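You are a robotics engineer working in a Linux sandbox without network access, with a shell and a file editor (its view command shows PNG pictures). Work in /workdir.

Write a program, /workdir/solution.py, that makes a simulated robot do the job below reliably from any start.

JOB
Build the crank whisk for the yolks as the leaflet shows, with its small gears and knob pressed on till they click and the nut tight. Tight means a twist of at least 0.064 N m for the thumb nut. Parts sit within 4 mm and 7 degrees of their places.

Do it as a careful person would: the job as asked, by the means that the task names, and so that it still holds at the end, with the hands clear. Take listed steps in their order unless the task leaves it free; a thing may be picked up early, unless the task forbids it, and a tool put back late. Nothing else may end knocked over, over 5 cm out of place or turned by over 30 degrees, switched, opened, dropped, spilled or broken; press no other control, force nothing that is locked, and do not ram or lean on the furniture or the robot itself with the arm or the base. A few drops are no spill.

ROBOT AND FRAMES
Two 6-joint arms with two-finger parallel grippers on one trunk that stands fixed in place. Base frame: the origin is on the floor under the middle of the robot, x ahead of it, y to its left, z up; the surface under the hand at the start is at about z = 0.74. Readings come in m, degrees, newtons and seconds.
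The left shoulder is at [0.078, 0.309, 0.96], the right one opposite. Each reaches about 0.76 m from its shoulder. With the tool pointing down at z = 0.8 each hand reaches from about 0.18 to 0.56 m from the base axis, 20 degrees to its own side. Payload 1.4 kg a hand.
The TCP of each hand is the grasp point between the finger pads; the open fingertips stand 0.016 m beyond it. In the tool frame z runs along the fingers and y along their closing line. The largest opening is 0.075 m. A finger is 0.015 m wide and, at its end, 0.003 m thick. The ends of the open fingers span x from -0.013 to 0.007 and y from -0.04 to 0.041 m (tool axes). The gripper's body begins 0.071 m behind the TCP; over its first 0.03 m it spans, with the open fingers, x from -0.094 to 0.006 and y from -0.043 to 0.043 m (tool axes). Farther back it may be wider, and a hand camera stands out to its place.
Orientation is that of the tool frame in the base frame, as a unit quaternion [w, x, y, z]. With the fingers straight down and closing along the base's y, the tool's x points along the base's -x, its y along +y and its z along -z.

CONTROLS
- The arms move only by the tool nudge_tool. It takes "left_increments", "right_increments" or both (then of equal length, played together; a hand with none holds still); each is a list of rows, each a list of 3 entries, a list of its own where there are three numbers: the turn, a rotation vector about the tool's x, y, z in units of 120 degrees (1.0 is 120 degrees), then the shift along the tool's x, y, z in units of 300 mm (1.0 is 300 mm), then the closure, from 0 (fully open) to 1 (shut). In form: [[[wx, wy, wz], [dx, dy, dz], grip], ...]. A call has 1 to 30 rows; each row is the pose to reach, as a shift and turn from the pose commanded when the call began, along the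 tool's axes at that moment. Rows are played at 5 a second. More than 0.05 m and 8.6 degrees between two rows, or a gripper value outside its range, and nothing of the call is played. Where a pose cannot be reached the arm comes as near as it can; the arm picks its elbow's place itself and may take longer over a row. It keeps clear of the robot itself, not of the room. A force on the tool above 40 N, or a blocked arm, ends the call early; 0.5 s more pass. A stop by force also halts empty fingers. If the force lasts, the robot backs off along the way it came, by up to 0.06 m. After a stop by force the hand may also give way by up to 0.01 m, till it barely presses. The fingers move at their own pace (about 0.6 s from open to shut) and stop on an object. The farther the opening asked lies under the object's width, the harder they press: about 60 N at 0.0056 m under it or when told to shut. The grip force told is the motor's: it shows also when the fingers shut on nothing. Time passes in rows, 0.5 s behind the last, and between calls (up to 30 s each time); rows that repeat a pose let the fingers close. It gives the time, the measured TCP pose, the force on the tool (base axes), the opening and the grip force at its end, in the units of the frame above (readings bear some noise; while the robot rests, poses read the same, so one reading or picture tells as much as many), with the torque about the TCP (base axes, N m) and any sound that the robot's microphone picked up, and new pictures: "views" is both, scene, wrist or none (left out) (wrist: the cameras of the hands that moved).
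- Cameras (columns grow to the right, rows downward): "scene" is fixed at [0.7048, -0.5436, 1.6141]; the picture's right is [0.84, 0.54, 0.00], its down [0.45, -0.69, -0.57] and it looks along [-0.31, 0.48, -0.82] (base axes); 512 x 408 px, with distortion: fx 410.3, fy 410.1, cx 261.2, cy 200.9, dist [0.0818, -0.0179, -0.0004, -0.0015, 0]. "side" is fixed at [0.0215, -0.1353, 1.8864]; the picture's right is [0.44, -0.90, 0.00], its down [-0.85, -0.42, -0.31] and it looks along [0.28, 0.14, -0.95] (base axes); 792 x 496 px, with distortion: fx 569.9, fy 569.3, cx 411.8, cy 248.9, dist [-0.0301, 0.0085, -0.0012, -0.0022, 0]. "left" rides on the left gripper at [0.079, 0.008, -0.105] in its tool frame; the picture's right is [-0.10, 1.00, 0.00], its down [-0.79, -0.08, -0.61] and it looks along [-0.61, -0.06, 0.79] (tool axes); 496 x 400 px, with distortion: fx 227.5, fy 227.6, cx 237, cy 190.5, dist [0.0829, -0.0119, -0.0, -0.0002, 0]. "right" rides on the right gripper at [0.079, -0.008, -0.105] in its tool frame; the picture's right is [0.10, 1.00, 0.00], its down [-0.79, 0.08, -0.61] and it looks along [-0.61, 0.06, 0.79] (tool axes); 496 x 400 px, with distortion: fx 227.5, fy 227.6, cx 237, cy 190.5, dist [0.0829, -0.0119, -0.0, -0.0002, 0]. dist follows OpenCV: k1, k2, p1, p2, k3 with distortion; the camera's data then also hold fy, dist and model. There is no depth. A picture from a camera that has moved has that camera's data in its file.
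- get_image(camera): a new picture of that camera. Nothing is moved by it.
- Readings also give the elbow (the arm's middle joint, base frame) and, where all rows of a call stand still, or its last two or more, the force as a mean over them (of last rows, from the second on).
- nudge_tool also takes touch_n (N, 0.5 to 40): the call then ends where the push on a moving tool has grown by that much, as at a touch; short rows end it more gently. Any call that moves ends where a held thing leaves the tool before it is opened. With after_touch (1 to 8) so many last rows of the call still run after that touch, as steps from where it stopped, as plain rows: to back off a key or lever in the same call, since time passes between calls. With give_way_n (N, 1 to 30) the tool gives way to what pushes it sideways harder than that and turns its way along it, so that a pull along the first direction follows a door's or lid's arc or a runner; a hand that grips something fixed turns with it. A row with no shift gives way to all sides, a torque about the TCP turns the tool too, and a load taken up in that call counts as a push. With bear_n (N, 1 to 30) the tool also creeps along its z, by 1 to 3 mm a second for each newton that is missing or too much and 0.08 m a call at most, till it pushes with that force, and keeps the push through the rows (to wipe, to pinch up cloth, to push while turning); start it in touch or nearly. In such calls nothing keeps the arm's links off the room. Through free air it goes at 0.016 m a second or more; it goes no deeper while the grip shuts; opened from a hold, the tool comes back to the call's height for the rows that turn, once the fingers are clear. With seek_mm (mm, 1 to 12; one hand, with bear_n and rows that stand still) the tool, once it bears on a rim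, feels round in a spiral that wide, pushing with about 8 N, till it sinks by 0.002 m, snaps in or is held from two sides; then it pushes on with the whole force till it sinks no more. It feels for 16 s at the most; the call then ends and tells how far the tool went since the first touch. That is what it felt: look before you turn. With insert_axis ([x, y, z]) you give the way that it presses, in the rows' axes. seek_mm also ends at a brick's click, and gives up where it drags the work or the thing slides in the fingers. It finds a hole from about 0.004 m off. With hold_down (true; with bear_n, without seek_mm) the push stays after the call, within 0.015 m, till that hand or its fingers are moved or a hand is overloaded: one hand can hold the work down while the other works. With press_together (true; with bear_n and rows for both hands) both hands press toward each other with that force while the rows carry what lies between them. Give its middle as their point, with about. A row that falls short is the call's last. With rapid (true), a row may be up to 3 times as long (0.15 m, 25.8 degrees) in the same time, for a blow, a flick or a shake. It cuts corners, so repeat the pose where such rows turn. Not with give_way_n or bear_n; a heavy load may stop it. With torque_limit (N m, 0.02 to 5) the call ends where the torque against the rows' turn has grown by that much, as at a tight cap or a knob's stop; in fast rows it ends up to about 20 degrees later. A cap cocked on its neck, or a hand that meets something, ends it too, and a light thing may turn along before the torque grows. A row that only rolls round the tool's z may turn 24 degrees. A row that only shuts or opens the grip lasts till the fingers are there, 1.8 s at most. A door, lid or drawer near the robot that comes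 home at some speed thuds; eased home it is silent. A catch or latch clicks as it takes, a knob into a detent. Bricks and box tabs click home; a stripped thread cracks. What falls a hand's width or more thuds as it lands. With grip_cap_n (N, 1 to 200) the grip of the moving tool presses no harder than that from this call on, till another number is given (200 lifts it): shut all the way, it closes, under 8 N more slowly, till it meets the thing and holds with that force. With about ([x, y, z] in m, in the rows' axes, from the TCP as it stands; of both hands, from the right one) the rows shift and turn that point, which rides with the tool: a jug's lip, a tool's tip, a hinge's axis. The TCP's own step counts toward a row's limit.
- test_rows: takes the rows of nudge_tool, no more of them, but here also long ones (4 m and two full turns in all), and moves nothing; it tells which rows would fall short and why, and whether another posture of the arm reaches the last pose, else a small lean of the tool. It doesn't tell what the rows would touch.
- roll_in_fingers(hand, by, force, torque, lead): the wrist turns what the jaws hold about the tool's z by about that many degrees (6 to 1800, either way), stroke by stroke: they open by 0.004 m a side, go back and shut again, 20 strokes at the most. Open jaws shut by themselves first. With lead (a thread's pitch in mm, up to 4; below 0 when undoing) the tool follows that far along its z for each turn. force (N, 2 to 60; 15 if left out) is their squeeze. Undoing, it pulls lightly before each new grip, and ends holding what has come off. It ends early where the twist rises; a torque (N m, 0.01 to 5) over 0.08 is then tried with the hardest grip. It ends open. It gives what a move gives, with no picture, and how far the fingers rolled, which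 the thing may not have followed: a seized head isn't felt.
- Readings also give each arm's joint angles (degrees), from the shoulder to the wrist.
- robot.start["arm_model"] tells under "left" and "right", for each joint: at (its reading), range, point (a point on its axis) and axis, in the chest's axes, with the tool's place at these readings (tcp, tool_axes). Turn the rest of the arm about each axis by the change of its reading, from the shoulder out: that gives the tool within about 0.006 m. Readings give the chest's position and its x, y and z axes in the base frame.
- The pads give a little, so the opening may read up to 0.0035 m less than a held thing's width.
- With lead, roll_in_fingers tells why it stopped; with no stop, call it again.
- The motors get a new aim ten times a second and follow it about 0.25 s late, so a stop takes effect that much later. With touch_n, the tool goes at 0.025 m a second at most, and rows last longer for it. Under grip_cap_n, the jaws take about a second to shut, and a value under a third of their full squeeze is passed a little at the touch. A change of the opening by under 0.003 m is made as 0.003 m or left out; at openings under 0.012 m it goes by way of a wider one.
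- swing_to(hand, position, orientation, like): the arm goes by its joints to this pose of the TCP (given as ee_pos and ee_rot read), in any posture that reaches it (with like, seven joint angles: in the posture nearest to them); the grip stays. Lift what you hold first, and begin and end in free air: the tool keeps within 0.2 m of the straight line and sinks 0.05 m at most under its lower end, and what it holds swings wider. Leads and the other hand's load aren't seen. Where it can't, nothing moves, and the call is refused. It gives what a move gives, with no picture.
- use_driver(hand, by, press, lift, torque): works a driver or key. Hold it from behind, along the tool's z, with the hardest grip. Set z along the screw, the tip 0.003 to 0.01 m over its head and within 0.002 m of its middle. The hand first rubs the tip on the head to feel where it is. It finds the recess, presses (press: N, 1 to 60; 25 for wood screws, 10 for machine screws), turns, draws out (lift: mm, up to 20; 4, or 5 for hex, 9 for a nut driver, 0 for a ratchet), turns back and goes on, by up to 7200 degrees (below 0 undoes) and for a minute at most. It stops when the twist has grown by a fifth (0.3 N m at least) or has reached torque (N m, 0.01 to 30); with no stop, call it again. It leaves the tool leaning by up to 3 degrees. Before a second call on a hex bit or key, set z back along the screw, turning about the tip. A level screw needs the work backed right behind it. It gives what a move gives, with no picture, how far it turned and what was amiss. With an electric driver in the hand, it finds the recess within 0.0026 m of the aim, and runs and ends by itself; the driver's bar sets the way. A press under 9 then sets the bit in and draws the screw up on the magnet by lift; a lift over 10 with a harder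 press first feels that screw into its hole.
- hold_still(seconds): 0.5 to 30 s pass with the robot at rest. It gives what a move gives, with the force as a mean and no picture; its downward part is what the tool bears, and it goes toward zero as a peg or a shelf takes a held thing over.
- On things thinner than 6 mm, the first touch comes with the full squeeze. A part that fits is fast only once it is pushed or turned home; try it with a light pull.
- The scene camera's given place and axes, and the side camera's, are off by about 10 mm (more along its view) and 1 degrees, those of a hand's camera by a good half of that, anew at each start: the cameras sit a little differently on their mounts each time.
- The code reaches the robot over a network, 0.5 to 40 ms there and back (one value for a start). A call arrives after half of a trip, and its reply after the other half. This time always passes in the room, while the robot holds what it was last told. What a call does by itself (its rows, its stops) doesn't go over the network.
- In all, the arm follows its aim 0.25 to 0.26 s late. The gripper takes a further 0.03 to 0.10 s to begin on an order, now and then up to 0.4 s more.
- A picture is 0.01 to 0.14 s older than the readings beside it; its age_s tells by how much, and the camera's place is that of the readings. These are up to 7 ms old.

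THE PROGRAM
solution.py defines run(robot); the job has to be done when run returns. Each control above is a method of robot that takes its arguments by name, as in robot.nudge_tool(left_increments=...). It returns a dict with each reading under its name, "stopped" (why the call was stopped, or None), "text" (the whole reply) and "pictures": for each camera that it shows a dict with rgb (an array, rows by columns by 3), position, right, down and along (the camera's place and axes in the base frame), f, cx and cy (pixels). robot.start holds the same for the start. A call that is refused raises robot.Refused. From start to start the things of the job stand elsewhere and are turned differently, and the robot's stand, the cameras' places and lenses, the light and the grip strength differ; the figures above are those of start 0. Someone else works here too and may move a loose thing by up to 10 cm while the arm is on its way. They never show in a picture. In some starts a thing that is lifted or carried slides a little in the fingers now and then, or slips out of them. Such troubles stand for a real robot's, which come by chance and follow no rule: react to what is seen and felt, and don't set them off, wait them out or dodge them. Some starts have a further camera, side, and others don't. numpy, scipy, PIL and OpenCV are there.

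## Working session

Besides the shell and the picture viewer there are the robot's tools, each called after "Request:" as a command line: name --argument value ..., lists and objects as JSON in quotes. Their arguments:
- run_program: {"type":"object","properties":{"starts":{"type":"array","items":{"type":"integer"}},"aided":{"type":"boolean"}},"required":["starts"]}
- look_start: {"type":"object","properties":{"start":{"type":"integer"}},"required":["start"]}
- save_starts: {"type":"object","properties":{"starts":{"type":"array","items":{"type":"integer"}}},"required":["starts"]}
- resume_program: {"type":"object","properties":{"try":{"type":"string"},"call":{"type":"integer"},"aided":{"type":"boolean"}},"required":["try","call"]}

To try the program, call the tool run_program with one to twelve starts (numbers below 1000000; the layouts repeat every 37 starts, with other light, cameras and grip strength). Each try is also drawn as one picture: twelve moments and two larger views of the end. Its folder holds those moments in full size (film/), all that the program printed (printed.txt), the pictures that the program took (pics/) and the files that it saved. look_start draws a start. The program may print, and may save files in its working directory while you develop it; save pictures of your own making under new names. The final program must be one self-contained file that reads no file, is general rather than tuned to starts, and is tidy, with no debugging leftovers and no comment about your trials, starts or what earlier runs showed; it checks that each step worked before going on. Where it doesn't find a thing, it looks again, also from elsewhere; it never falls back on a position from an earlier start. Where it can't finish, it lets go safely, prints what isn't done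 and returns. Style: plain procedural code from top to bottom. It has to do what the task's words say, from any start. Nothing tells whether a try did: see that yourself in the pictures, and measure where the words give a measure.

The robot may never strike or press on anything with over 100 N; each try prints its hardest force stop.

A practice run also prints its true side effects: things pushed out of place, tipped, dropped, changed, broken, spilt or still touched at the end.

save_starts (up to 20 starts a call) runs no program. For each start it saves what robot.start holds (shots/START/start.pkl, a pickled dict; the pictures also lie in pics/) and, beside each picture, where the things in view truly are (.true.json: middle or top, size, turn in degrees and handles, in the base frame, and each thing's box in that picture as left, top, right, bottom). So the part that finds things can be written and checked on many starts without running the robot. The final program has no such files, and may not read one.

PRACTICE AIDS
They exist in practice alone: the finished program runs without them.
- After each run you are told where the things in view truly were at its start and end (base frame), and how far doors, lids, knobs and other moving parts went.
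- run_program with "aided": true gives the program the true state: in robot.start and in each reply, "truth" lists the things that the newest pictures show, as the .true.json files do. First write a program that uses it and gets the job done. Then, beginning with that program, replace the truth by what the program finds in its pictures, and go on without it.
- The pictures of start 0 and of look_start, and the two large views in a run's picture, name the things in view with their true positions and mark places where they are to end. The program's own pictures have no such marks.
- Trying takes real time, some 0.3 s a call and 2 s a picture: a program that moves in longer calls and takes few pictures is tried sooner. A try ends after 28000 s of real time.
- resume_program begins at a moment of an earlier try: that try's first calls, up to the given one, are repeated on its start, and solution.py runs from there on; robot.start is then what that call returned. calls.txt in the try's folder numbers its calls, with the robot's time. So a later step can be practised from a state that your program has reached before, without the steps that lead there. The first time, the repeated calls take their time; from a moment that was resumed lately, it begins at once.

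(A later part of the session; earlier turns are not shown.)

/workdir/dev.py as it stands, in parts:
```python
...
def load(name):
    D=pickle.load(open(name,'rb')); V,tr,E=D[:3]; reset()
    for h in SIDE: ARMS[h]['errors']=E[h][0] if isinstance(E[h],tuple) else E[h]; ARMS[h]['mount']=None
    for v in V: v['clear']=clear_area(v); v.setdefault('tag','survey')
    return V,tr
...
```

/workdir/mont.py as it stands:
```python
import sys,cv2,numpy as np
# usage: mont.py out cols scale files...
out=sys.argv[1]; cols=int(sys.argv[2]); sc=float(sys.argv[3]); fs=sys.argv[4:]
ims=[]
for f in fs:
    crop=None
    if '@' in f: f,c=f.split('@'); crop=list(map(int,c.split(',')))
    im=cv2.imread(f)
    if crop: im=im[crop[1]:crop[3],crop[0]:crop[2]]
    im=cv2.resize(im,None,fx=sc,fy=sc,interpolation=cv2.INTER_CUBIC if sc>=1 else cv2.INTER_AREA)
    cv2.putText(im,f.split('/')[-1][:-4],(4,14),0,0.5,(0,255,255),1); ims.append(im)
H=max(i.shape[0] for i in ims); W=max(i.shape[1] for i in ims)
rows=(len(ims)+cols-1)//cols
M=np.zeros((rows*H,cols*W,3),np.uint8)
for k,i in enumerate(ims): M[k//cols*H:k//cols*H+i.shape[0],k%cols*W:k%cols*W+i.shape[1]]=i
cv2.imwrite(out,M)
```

View /workdir/runs/056_start409/film.png

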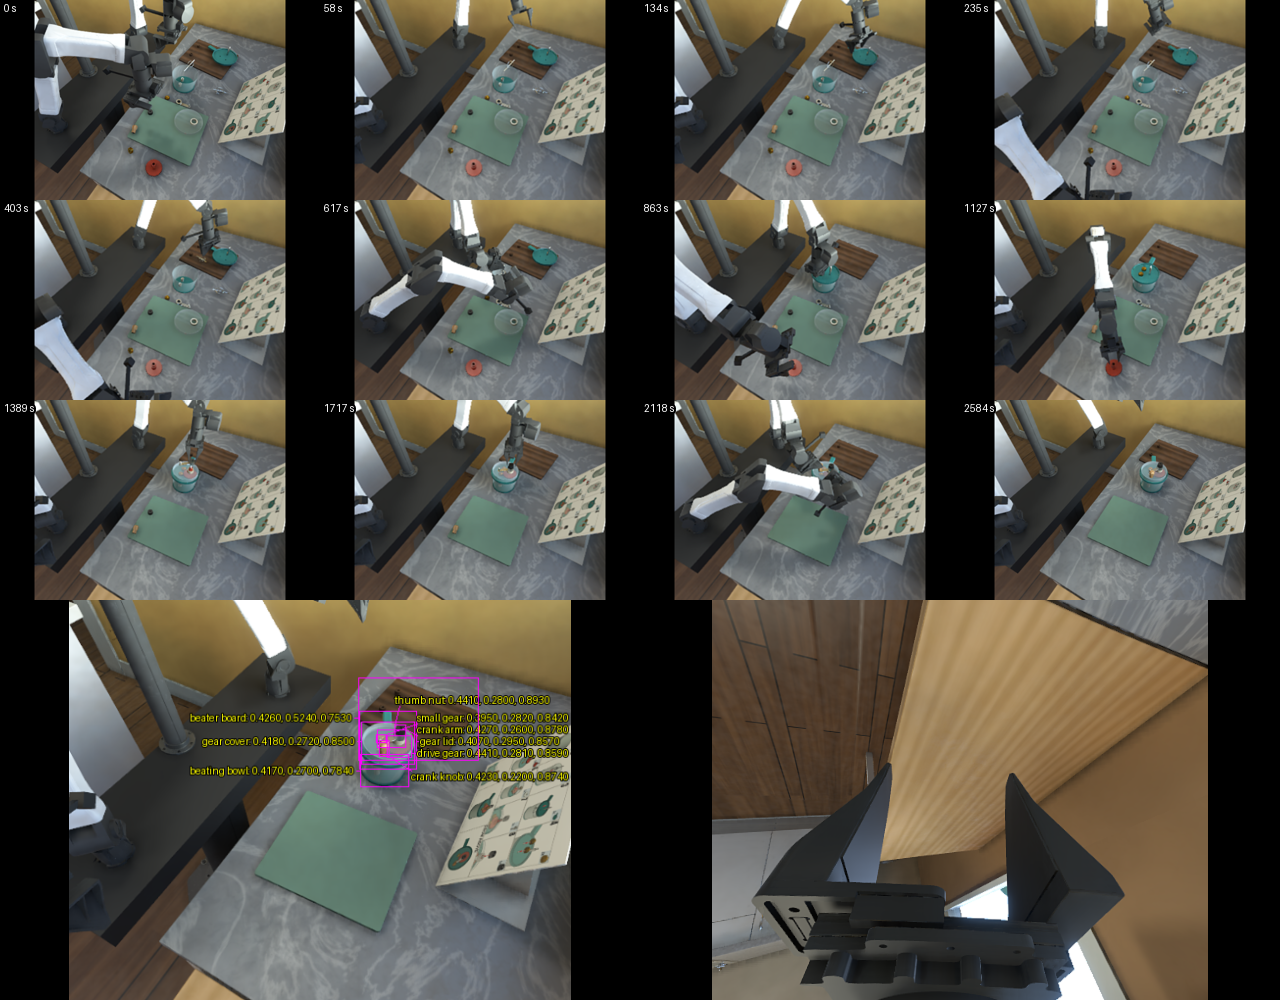

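View /workdir/runs/056_start408/film.png

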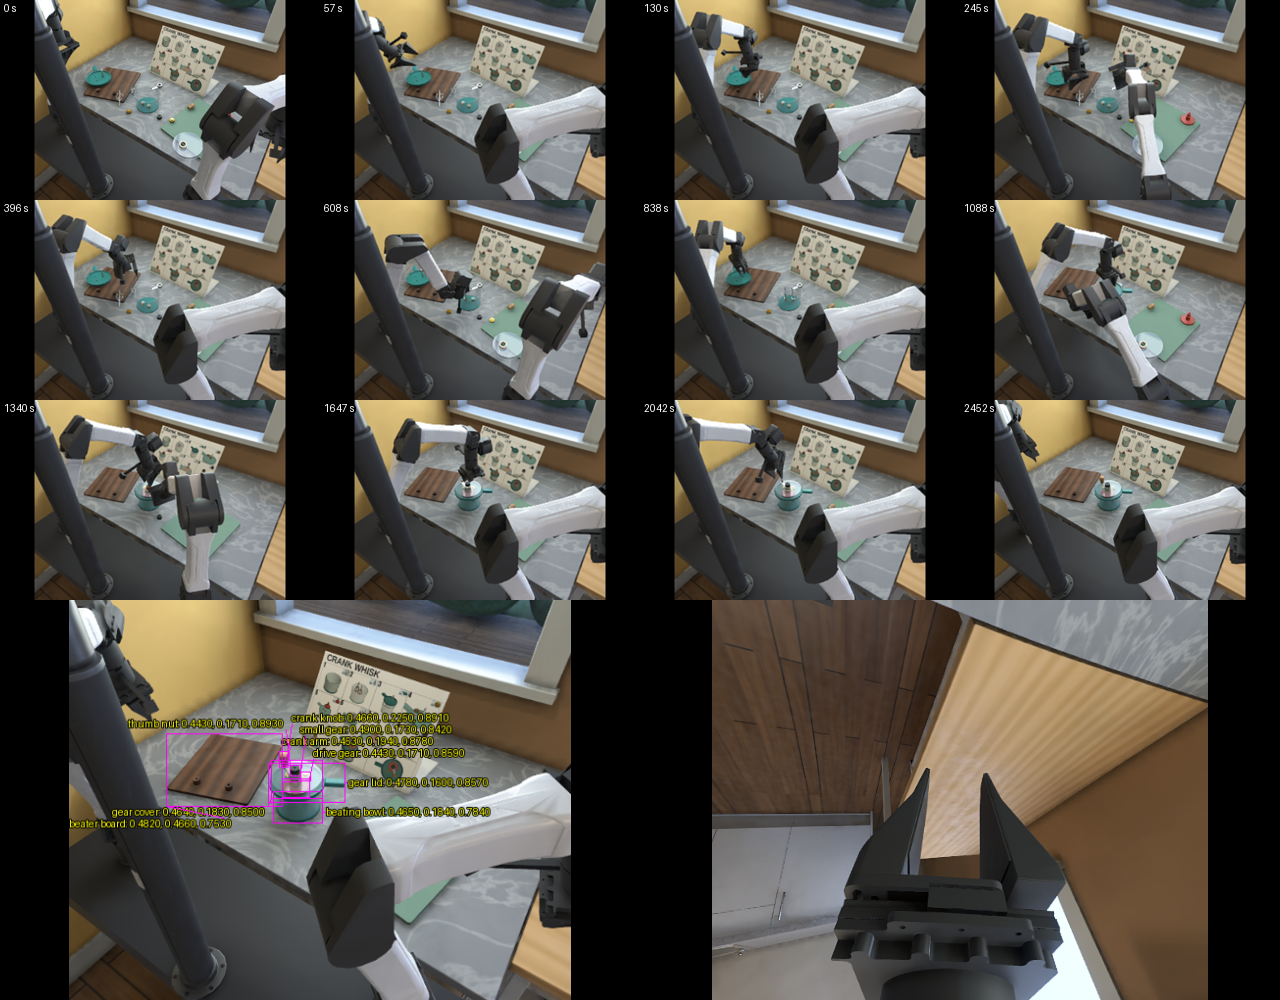

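```bash
cd /workdir && P=runs/056_start409/pics; python3 mont.py tmp/a.png 5 0.66 $(for n in 1557_left 1582_left 1583_right 1592_left 1593_right 1598_left 1599_right 1606_left 1607_right 1673_left 1674_right 1677_left 1678_right 1685_left 1686_right 1689_left 1690_right 1713_left 1714_right 1743_left 1748_left 1751_left 1756_left 1783_left 1786_left; do echo $P/$n.png; done); P=runs/056_start408/pics; python3 mont.py tmp/b.png 4 0.8 $(for n in 1713_left 1738_left 1739_right 1746_left 1747_right 1770_left 1771_right 1786_left 1789_left 1826_left 1829_left 1867_left 1870_left 1873_left 1876_left 1894_left; do echo $P/$n.png; done); cat $P/1786_left.json | head -c 600; grep -n "def listen" -A10 src/a_arm.py
```

```text
{"position": [0.3605, 0.3284, 0.9814], "right": [-0.7499, 0.2071, -0.6282], "down": [0.4132, 0.8883, -0.2004], "along": [0.5165, -0.4099, -0.7518], "f": 227.5, "cx": 237.0, "cy": 190.5, "fy": 227.6, "dist": [0.0829, -0.0119, -0.0, -0.0002, 0], "model": "radial", "age_s": 0.033}230:def listen(reply):
231-    if "snap" in reply["text"] or "click" in reply["text"]:
232-        WORLD["clicked"] = True
233-
234-
235-def take_readings(reply, hand, via=()):
236-    """Note a reply for the hand that moved; via are the joint angles that it passed."""
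237-    arm = ARMS[hand]
238-    q = read_joints(hand, reply)
239-    way = [arm["q"]] + [v + (q - via[-1]) for v in via[:-1]] + [q]
240-    for a, b in zip(way, way[1:]):
```

View /workdir/tmp/a.png

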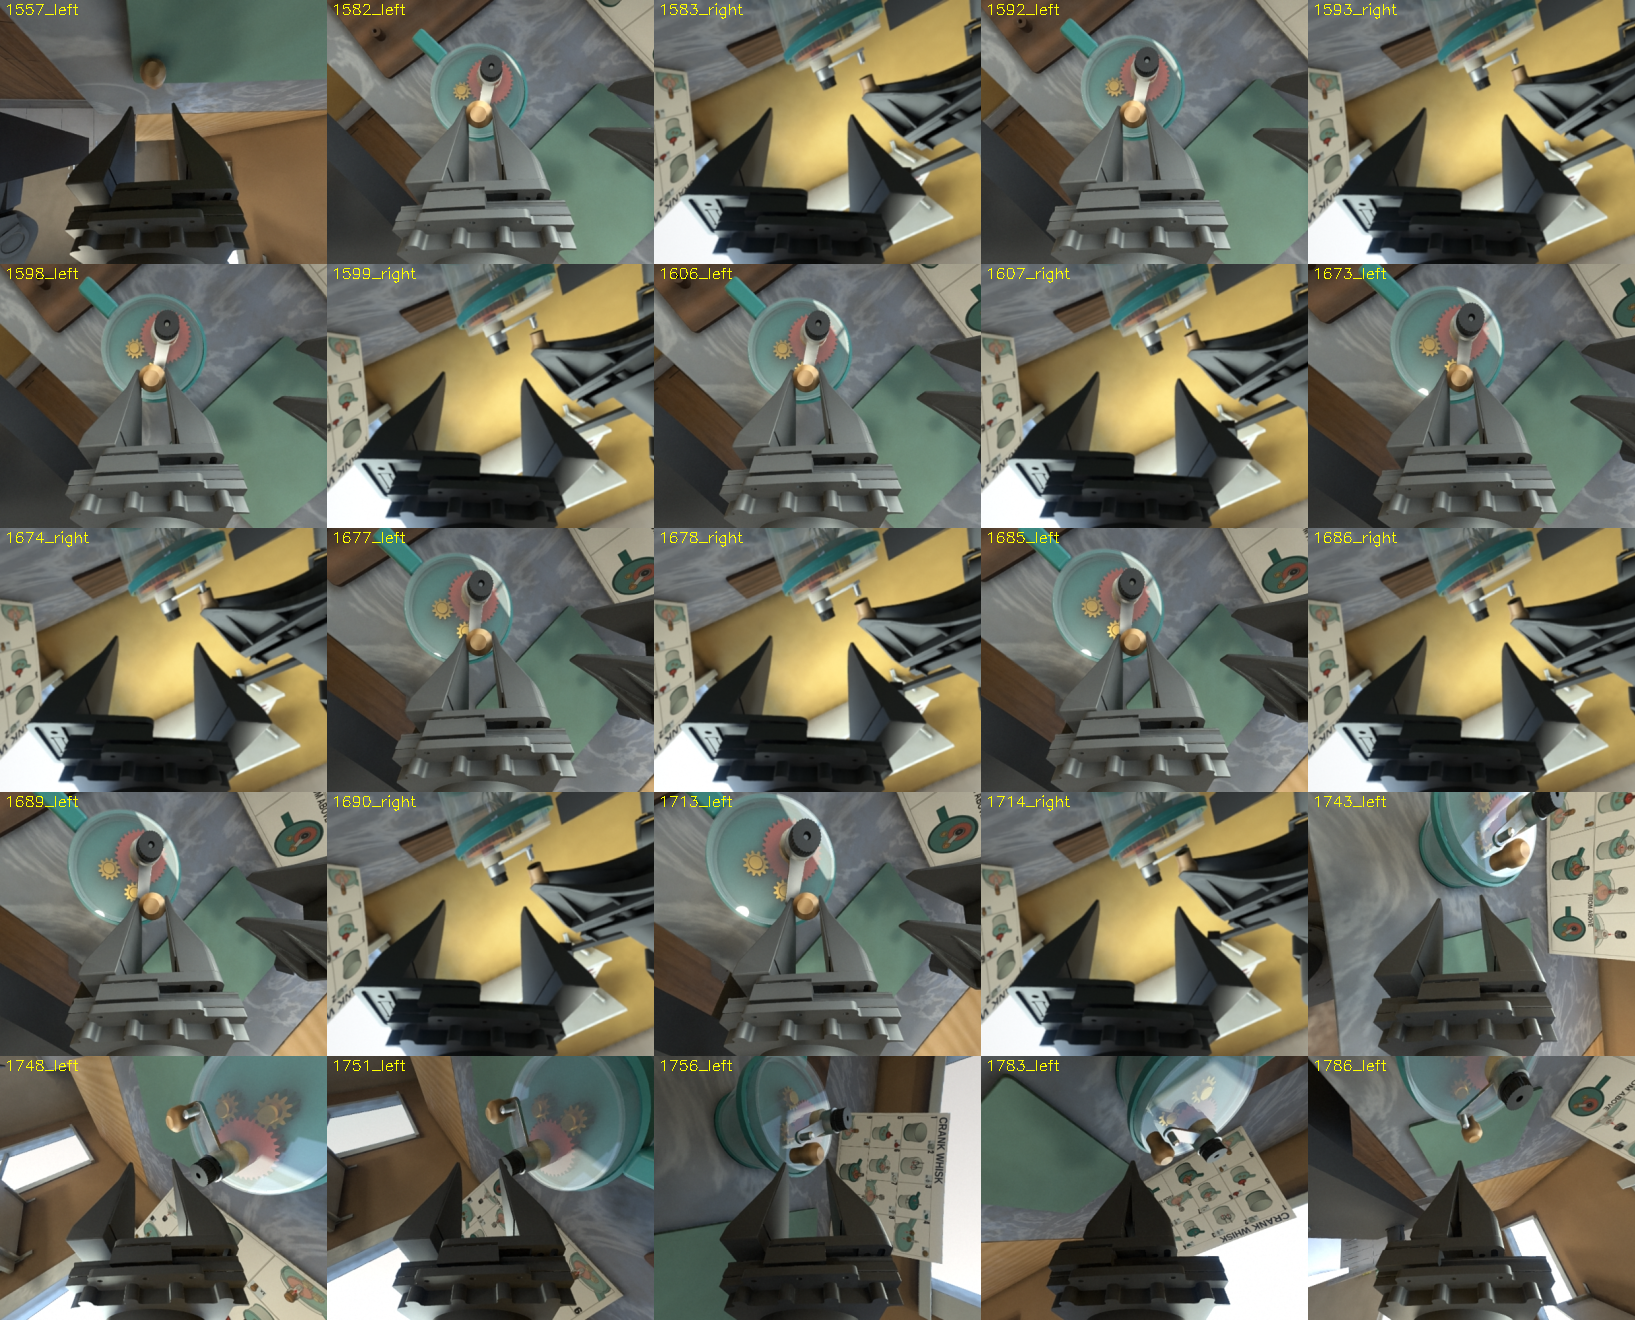

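View /workdir/tmp/b.png

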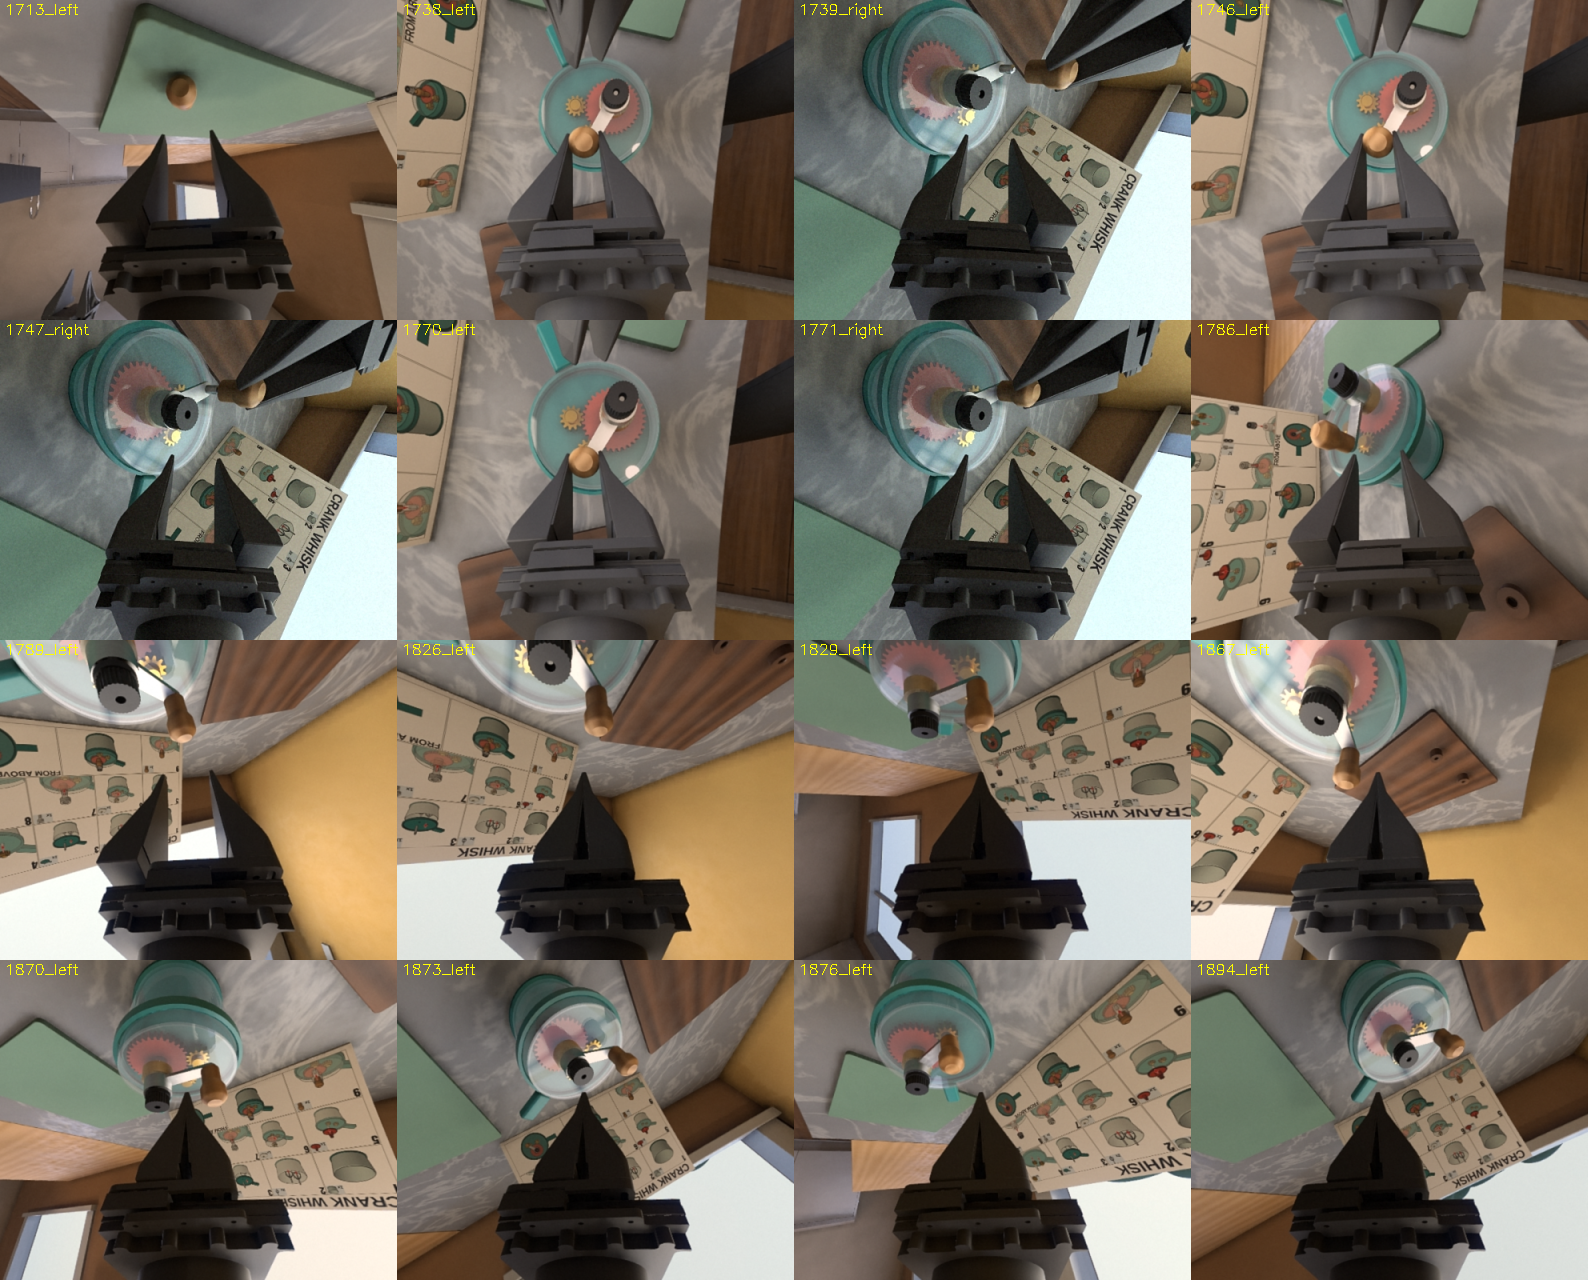

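```bash
cd /workdir && python3 - <<'E'
import re,os
for s,a,b in ((408,1640,1830),(409,1500,1760)):
    L=[l.split() for l in open(f'runs/056_start{s}/calls.txt')]
    pics=sorted({int(f.split('_')[0]) for f in os.listdir(f'runs/056_start{s}/pics')})
    im=[l for l in L if l[3]=='get_image']; print(s,len(im),len(pics))
    m={l[0]:p for l,p in zip(im[::-1],pics[::-1])}
    out=[]
    for l in L[a:b]:
        if l[3]=='get_image': out.append(f'\n[{l[0]} pic {m[l[0]]} t={l[1]}]')
        elif l[3]!='test_rows': out.append(f'{l[0]}:{float(l[1])%100:.1f}'+('' if l[3]=='nudge_tool' else l[3]))
    print(' '.join(out))
E
sed -n 267,349p src/a_arm.py
```

```text
408 253 254
1641:28.8 1643:32.0 1645:35.1 1647:38.7 1649:41.8 
[1650 pic 1713 t=2141.8] 1652:44.0 1654:45.8 1656:47.1 1658:48.4 1660:50.2 1662:51.5 1663:53.6 1665:55.8 1667:59.7 1669:63.4 1671:67.2 1673:70.7 
[1674 pic 1738 t=2170.7] 
[1675 pic 1739 t=2170.8] 1677:76.7 1679:78.4 1681:79.8 
[1682 pic 1746 t=2179.8] 
[1683 pic 1747 t=2179.8] 1685:85.5 1687:86.9 1689:88.2 1691:89.6 1693:91.3 1695:93.0 1697:95.0 1699:96.9 1701:98.6 1703:0.0 1705:1.3 
[1706 pic 1770 t=2201.3] 
[1707 pic 1771 t=2201.3] 1709:8.9 1711:12.3 1713:13.8 1715:15.3 1717:17.1 1719:19.2 1721:22.8 
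[1722 pic 1786 t=2222.8] 1724:28.2 
[1725 pic 1789 t=2228.2] 1726:34.4 1728:37.3 1730:38.9 1732:40.2 1734:41.5 1736:43.3 1738:44.8 1740:46.3 1742:47.9 1744:49.4 1746:50.9 1748:52.5 1750:54.0 1752:55.6 1754:57.1 1756:59.8 1758:62.0 1760:65.5 
[1761 pic 1826 t=2265.5] 1763:69.8 
[1764 pic 1829 t=2269.8] 1765:75.4 1767:78.2 1769:79.7 1771:81.1 1773:82.4 1775:83.7 1777:85.5 1779:87.0 1781:88.5 1783:90.1 1785:91.6 1787:93.1 1789:94.7 1791:96.2 1793:97.7 1795:99.2 1797:1.8 1799:3.9 1801:8.0 
[1802 pic 1867 t=2308.0] 1804:12.7 
[1805 pic 1870 t=2312.7] 1807:20.5 
[1808 pic 1873 t=2320.5] 1810:23.8 
[1811 pic 1876 t=2323.8] 1812:29.8 1814:32.9 1816:36.1 1818:37.8 1820:39.5 1822:43.7 1824:45.4 1826:47.5 1828:52.5 
[1829 pic 1894 t=2352.5]
409 252 253
1502:2.9 1504:4.5 1506:5.9 1508:7.3 1510:8.7 1511:10.6 1513:12.8 1515:17.3 1517:21.1 1519:24.5 
[1520 pic 1582 t=2024.5] 
[1521 pic 1583 t=2024.6] 1523:30.2 1525:31.6 1527:33.4 1529:34.8 
[1530 pic 1592 t=2034.8] 
[1531 pic 1593 t=2034.8] 1533:40.4 1535:41.8 
[1536 pic 1598 t=2041.8] 
[1537 pic 1599 t=2041.9] 1539:47.4 1541:48.8 1543:50.2 
[1544 pic 1606 t=2050.2] 
[1545 pic 1607 t=2050.3] 1547:56.1 1549:57.5 1551:59.3 1553:60.9 1555:62.9 1557:65.3 1559:66.8 1561:68.2 1563:69.6 1565:71.0 1567:72.6 1569:74.5 1571:76.7 1573:78.1 1575:79.9 1577:81.7 1579:83.5 1581:85.3 1583:87.3 1585:89.7 1587:93.7 1589:95.4 1591:97.6 1593:0.2 1595:4.2 1597:6.0 1599:8.2 1601:12.2 1603:14.0 1605:16.2 1607:17.6 1609:18.9 
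[1610 pic 1673 t=2119.0] 
[1611 pic 1674 t=2119.0] 1613:25.5 
[1614 pic 1677 t=2125.6] 
[1615 pic 1678 t=2125.6] 1617:31.8 1619:33.2 1621:34.6 
[1622 pic 1685 t=2134.6] 
[1623 pic 1686 t=2134.6] 1625:40.4 
[1626 pic 1689 t=2140.4] 
[1627 pic 1690 t=2140.5] 1629:46.8 1631:48.2 1633:49.6 1635:51.0 1637:52.8 1639:54.6 1641:56.4 1643:58.2 1645:59.8 1647:61.1 1649:62.5 
[1650 pic 1713 t=2162.6] 
[1651 pic 1714 t=2162.6] 1653:70.9 1655:74.1 1657:75.7 1659:77.2 1661:78.8 1663:80.4 1665:82.0 1667:83.6 1669:85.2 1671:86.8 1673:90.3 1675:92.1 1677:94.3 1679:97.5 
[1680 pic 1743 t=2197.5] 1682:1.3 1684:4.7 
[1685 pic 1748 t=2204.8] 1687:10.8 
[1688 pic 1751 t=2210.9] 1690:15.5 1692:19.1 
[1693 pic 1756 t=2219.1] 1694:24.9 1696:28.9 1698:32.5 1700:34.2 1702:35.7 1704:37.0 1706:38.4 1708:40.2 1710:41.6 1712:43.2 1714:44.6 1716:46.8 1718:52.1 
[1719 pic 1783 t=2252.1] 1721:56.1 
[1722 pic 1786 t=2256.1] 1724:62.9 
[1725 pic 1789 t=2262.9] 1727:68.1 
[1728 pic 1792 t=2268.1] 1730:78.0 
[1731 pic 1795 t=2278.0] 1733:82.5 
[1734 pic 1798 t=2282.6] 1735:87.8 1737:93.1 1739:94.7 1741:96.1 1743:97.4 1745:98.8 1747:0.6 1749:2.2 1751:3.8 1753:5.2 1755:7.4 1757:10.7 
[1758 pic 1822 t=2310.7] 1760:14.1
def play_rows(hand, aims, grips, **options):
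    """Send motor aims as the rows of one call. The arm halts before a row that it cannot reach, and is then barred."""
    arm, robot, aims = ARMS[hand], WORLD["robot"], np.array(aims)
    short = np.any(aims != arm["aim"]) and re.search(r"short: row (\d+)", robot.test_rows(**rows_for(hand, aims, grips))["text"])
    if short:
        note("BARRED", hand, np.degrees(aims[int(short[1]) - 1]).round(), body_room(hand, aims[int(short[1]) - 1]), arms_apart(hand, aims[int(short[1]) - 1]), short.string[:150])  #dev
        count = int(short[1]) - 1
        aims[count:] = aims[count - 1] if count else arm["aim"]
    reply = robot.nudge_tool(**rows_for(hand, aims, grips), **options)
    take_readings(reply, hand, [] if reply["stopped"] else list(aims))
    missed = re.search(r"out of reach.*?row (\d+)", reply["text"])
    if missed:
        note("REACH", hand, np.degrees(arm["q"]).round(), body_room(hand, arm["q"]), arms_apart(hand, arm["q"]), np.degrees(aims[-1]).round())  #dev
        aims = np.r_[[arm["aim"]], aims][:int(missed[1])]
    arm.update(aim=arm["q"].copy() if reply["stopped"] else aims[-1], grip=float(grips[-1]), barred=bool(short or missed))
    return reply


def relax(hand):
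    """Make the pose where an arm stands the one that its motors aim at."""
    arm, reply = ARMS[hand], WORLD["reply"]
    here = backward(hand, read_pose(hand, reply))
    take_readings(WORLD["robot"].swing_to(hand=hand, position=list(reply[hand + "_ee_pos"]),
                                          orientation=list(reply[hand + "_ee_rot"]),
                                          like=list(reply[hand + "_joint angles"])), hand)
    arm.update(aim=here, sag=np.zeros(6))


def jacobian(hand, q, point):
    """How each joint shifts a point of the tool and turns the tool, as columns."""
    links = link_frames(hand, q)
    axes = np.array([M[:3, :3] @ axis for M, axis in zip(links, JOINT_AXES)])
    pivots = np.array([place(M, p) for M, p in zip(links, JOINT_POINTS)])
    return np.c_[np.cross(axes, point - pivots), axes].T


def load_lead(hand, q):
    """How far the motors must aim beyond a posture to bear what the hand holds."""
    arm = ARMS[hand]
    if arm["held"] is None:
        return np.zeros(6)
    kind = arm["held"]["kind"]
    middle = spot_of(kind, forward(hand, q) @ arm["hold"])
    return 9.81 * HANDLING[kind]["mass"] * jacobian(hand, q, middle)[2] / STIFFNESS


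def row_count(hand, a, b, speed):
    """Rows needed between two postures at a speed in metres per row."""
    poses = forward(hand, np.linspace(a, b, 21))
    steps = twist_between(poses[:-1], poses[1:])
    shift, angle = np.linalg.norm(steps[:, :3], axis=1).max(), np.degrees(np.linalg.norm(steps[:, 3:], axis=1).max())
    return int(np.ceil(max(1, 20 * shift / speed, 20 * angle / min(7.0, 400 * speed))))


def drive(hand, way, extra=0.0, free=True, grip=None, rest=1, **options):
    """Pass joint angles row by row, leading each joint by its friction, its play and its sag.

    extra is added to the aims, to push. After a move in free air the sag is reckoned anew.
    """
    arm = ARMS[hand]
    play, last, aims = arm["play"], arm["q"], []
    lead = np.clip(arm["aim"] - arm["q"] - arm["sag"] - load_lead(hand, last), -FRICTION, FRICTION)
    for row in way:
        change = row - play - last
        moving = np.abs(change) > np.radians(0.02)
        play = np.where(moving, -PLAY * np.sign(change), play)
        lead = np.where(moving, FRICTION * np.sign(change), lead)
        last = np.where(moving, row - play, last)
        aims.append(last + lead + arm["sag"] + load_lead(hand, last))
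    aims = list(np.array(aims) + extra)
    aims = list(np.linspace(arm["aim"], aims[0], row_count(hand, arm["aim"], aims[0], 0.045) + 1)[1:-1]) + aims
    aims += [aims[-1]] * rest
    for part in np.array_split(aims, (len(aims) + 23) // 24):
        reply = play_rows(hand, part, [arm["grip"] if grip is None else grip] * len(part), **options)
        if reply["stopped"] or arm["barred"]:
            return reply
    if free and arm["held"] is not None: weigh(hand, last)  #dev
    sag = arm["sag"] + 0.5 * (last - arm["q"])
    if free and np.abs(sag).max() < MOST_SAG and np.linalg.norm((forward(hand, last) - forward(hand, arm["q"]))[:3, 3]) < 0.01:
        arm["sag"] = sag
    return reply
```

```bash
cd /workdir && for d in runs/050_start*; do echo == $d; awk '/CHECKPOINT over knob/{f=1} f' $d/log.txt | grep -E "press|  >|insert|check knob|sight knob|sink" | cut -c1-170 | head -14; done 2>/dev/null | head -150
```

```text
== runs/050_start100
[2064 975s]   sink 1.0 11.804 [ 1.81 -0.81]
[2068 975s]   sink 0.699 2.517 [-0.39 -0.43]
[2074 979s] insert error [0.31 2.88 0.84 0.  ]
[2076 979s]   press 8 [-0.56  1.13 -2.43]
[2092 984s] sight knob 1.608 [57.67  0.34  5.68]
[2107 984s]   press 8 [-1.68 -1.46 -2.2 ]
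[2109 984s]   press 13 [-2.42 -1.27 -3.09]
[2111 984s]   > nudge heard: snap
[2111 984s]   press 17 [-2.84 -0.94 -4.78]
[2123 989s] sight knob 1.55 [57.88 -0.01  4.34]
[2123 989s] check knob True [0.22 1.04 2.11 0.  ]
== runs/050_start114
[1715 430s]   sink 1.0 2.753 [0.25 0.5 ]
[1721 435s] insert error [0.17 2.98 0.85 0.  ]
[1727 435s]   press 8 [-1.04  1.21 -3.3 ]
[1729 435s]   press 13 [-1.14  2.12 -5.05]
[1731 435s]   press 17 [-1.6   2.2  -6.53]
[1733 435s]   > nudge heard: snap
[1733 435s]   press 21 [-2.42  2.79 -7.99]
[1745 440s] sight knob 1.633 [58.15  0.72  5.15]
[1745 440s] check knob True [0.72 1.85 0.72 0.  ]
== runs/050_start127
[1627 498s]   sink -3.0 1.179 [1.06 0.62]
[1633 503s] insert error [0.06 1.88 0.84 0.  ]
[1637 503s]   press 8 [-1.33 -0.64 -3.13]
[1655 508s] sight knob 1.686 [57.99  0.14  5.55]
[1668 508s]   press 8 [-1.58  0.67 -1.88]
[1670 508s]   press 13 [-2.88  1.14 -3.46]
[1672 508s]   press 17 [-3.8   0.7  -4.54]
[1674 508s]   press 21 [-4.29  0.9  -5.64]
[1676 508s]   press 25 [-4.72  0.77 -6.33]
[1678 508s]   press 29 [-6.61  0.97 -8.4 ]
[1680 508s]   > nudge heard: snap
[1680 508s]   press 33 [ -7.31   1.41 -12.79]
[1690 512s] sight knob 1.636 [57.76  0.32  4.3 ]
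[1690 512s] check knob True [0.47 1.   0.56 0.  ]
== runs/050_start147
[1496 440s]   sink 1.0 11.509 [1.   2.79]
[1498 440s]   sink 1.856 1.856 [ 0.17 -4.21]
[1504 445s] insert error [0.26 2.01 1.59 0.  ]
[1508 445s]   press 8 [-2.86 -0.35 -3.43]
[1524 449s] sight knob 1.636 [57.82 -0.16  5.33]
[1541 450s]   press 8 [-1.25  0.46 -1.51]
[1543 450s]   press 13 [-1.92  0.64 -2.56]
[1545 450s]   press 17 [-3.27 -0.13 -3.93]
[1547 450s]   > nudge heard: snap
[1547 450s]   press 21 [-3.55  0.22 -4.86]
[1557 455s] sight knob 1.613 [57.79 -0.54  4.3 ]
[1557 455s] check knob True [0.63 1.   1.15 0.  ]
== runs/050_start216
== runs/050_start217
[1805 466s]   sink 1.0 1.974 [ 0.84 -0.39]
[1811 471s] insert error [0.27 2.44 0.22 0.  ]
[1815 471s]   press 8 [-0.3  -0.25 -2.73]
[1831 476s] sight knob 1.584 [59.09 -0.55  4.7 ]
[1852 476s]   press 8 [-3.14 -1.24 -2.21]
[1854 476s]   press 13 [-3.55 -2.12 -3.21]
[1856 476s]   press 17 [-4.36 -2.55 -4.31]
[1858 476s]   > nudge heard: snap
[1858 476s]   press 21 [-5.76 -3.96 -5.9 ]
[1868 481s] sight knob 1.632 [57.87 -0.18  3.75]
[1868 481s] check knob True [0.29 0.45 0.16 0.  ]
== runs/050_start220
[1401 422s]   sink 1.0 1.421 [ 0.35 -0.02]
[1407 426s] insert error [1.58 2.34 1.51 0.  ]
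[1411 426s]   press 8 [-1.5  -1.33 -2.83]
[1423 431s] sight knob 1.635 [58.27  0.05  5.52]
[1444 431s]   press 8 [-0.08  1.21 -1.35]
[1446 431s]   press 13 [-0.38  2.07 -2.52]
[1448 431s]   > nudge heard: snap
[1448 431s]   press 17 [-1.17  3.02 -4.38]
[1464 437s] sight knob 1.496 [57.11  0.83  4.42]
[1464 437s] check knob True [1.29 1.12 0.88 0.  ]
== runs/050_start222
[1471 444s]   sink 1.0 9.39 [2.05 0.21]
[1473 444s]   sink 2.167 2.167 [-1.26 -0.29]
[1479 448s] insert error [0.24 2.62 1.4  0.  ]
[1501 453s] sight knob 1.573 [57.93  0.11  5.23]
[1518 454s]   press 8 [-1.09  0.75 -1.88]
[1520 454s]   press 13 [-2.35  1.78 -3.36]
[1522 454s]   press 17 [-2.25  1.94 -4.35]
[1524 454s]   > nudge heard: snap
[1524 454s]   press 21 [-2.74  2.47 -6.24]
[1534 459s] sight knob 1.591 [57.92 -0.14  4.39]
[1534 459s] check knob True [0.23 1.09 0.32 0.  ]
== runs/050_start229
[2134 510s]   sink 1.0 12.382 [3.73 2.23]
[2136 510s]   sink 2.103 2.103 [-2.68 -2.86]
[2142 515s] insert error [1.03 3.53 1.35 0.  ]
[2146 515s]   press 8 [-0.71 -0.47 -4.58]
[2158 520s] sight knob 1.544 [58.36  0.18  5.52]
[2181 520s]   press 8 [-1.33 -0.48 -1.37]
[2183 520s]   press 13 [-2.17 -0.17 -3.07]
[2185 520s]   > nudge heard: snap
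[2185 520s]   press 17 [-2.37 -0.38 -4.67]
[2197 525s] sight knob 1.696 [58.05 -0.29  4.33]
[2197 525s] check knob True [0.3  1.03 1.29 0.  ]
== runs/050_start500500
== runs/050_start700777
[1926 480s]   sink -3.0 1.824 [1.37 1.53]
[1932 485s] insert error [0.37 2.34 2.63 0.  ]
[1936 485s]   press 8 [-1.08  0.27 -3.84]
[1938 485s]   press 13 [-2.9   0.1  -5.75]
[1954 490s] sight knob 1.513 [58.19 -0.09  5.29]
[1973 490s]   press 8 [-0.82  1.48 -1.24]
[1975 490s]   press 13 [-1.6   2.05 -2.17]
[1977 490s]   > nudge heard: snap
[1977 490s]   press 17 [-1.89  1.99 -3.58]
[1989 495s] sight knob 1.484 [57.59  0.17  4.08]
[1989 495s] check knob True [0.54 0.78 1.04 0.  ]
== runs/050_start812345
[1575 447s]   sink 1.0 2.305 [ 0.43 -0.09]
[1581 451s] insert error [0.17 2.64 0.29 0.  ]
[1585 451s]   press 8 [-0.03  1.32 -2.75]
[1601 456s] sight knob 1.376 [58.29  0.68  5.47]
[1618 456s]   press 8 [-0.38  0.5  -2.29]
[1620 456s]   press 13 [-0.66  0.13 -3.3 ]
[1622 456s]   press 17 [-0.05 -0.73 -4.6 ]
[1624 456s]   > nudge heard: snap
[1624 456s]   press 21 [-0.79 -0.21 -5.91]
[1634 461s] sight knob 1.454 [58.11 -0.26  4.2 ]
[1634 462s] check knob True [0.26 0.9  0.3  0.  ]
```

```bash
cd /workdir && cat > t103.py <<'E'
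import glob,gzip,pickle
for d in sorted(glob.glob('runs/050_start*')+glob.glob('runs/04[5-9]_start*')):
    out=[]
    for f in sorted(glob.glob(d+'/*checkknob.pgz')):
        V,items,things,table,tr=pickle.load(gzip.open(f))
        T={t['name']:t for t in tr or []}
        if 'crank knob' in T and 'crank arm' in T: out.append((T['crank knob']['centre'][2],T['crank arm']['centre'][2],T['crank knob']['tilt']))
    if out: print(d[5:],out)
print(T['crank knob'])
E
python3 t103.py
```

```text
050_start100 [(0.892, 0.878, 2), (0.891, 0.878, 2)]
050_start114 [(0.891, 0.878, 2)]
050_start127 [(0.892, 0.878, 2), (0.891, 0.878, 2)]
050_start147 [(0.892, 0.878, 2), (0.891, 0.878, 2)]
050_start217 [(0.902, 0.888, 2), (0.901, 0.888, 2)]
050_start220 [(0.892, 0.878, 2), (0.891, 0.878, 2)]
050_start222 [(0.892, 0.878, 2), (0.891, 0.878, 2)]
050_start229 [(0.892, 0.878, 2), (0.891, 0.878, 2)]
050_start700777 [(0.892, 0.878, 2), (0.891, 0.878, 2)]
050_start812345 [(0.892, 0.878, 2), (0.891, 0.878, 2)]
{'name': 'crank knob', 'centre': [0.414, 0.173, 0.891], 'size': [0.025, 0.025, 0.038], 'yaw': 110.0, 'tilt': 2, 'foot_top_z': [0.871, 0.91]}
```

```bash
cd /workdir && P=runs/056_start409/pics; python3 mont.py tmp/a.png 6 2.0 $(for n in 1582 1592 1598 1606 1673 1677; do echo $P/${n}_left.png@165,50,300,210; done) $(for n in 1583 1593 1599 1607 1674 1678; do echo $P/${n}_right.png@220,20,355,180; done) $(for n in 1685 1689 1713; do echo $P/${n}_left.png@165,50,300,210; done) $(for n in 1686 1690 1714; do echo $P/${n}_right.png@220,20,355,180; done); for n in 1582_left 1583_right 1592_left 1598_left 1606_left 1607_right 1673_left 1677_left 1685_left 1689_left 1713_left; do python3 -c "
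import json;d=json.load(open('$P/$n.json'));print('$n',d['position'],d['along'])"; done
```

```text
1582_left [0.3656, 0.2154, 1.0715] [-0.0552, 0.0347, -0.9979]
1583_right [0.4559, -0.0062, 0.879] [0.0381, 0.9669, 0.2521]
1592_left [0.3651, 0.2186, 1.058] [-0.0668, 0.0077, -0.9978]
1598_left [0.3753, 0.2262, 1.0572] [-0.1315, -0.0235, -0.991]
1606_left [0.3576, 0.2272, 1.0575] [-0.0121, -0.053, -0.9985]
1607_right [0.4551, -0.006, 0.8777] [0.0376, 0.9673, 0.251]
1673_left [0.3599, 0.2399, 1.0414] [-0.0064, -0.1404, -0.9901]
1677_left [0.3577, 0.2359, 1.054] [0.0275, -0.1638, -0.9861]
1685_left [0.36, 0.2403, 1.0513] [0.0284, -0.1986, -0.9796]
1689_left [0.3576, 0.2458, 1.051] [0.0398, -0.2402, -0.97]
1713_left [0.357, 0.2515, 1.0273] [0.0565, -0.2987, -0.9526]
```

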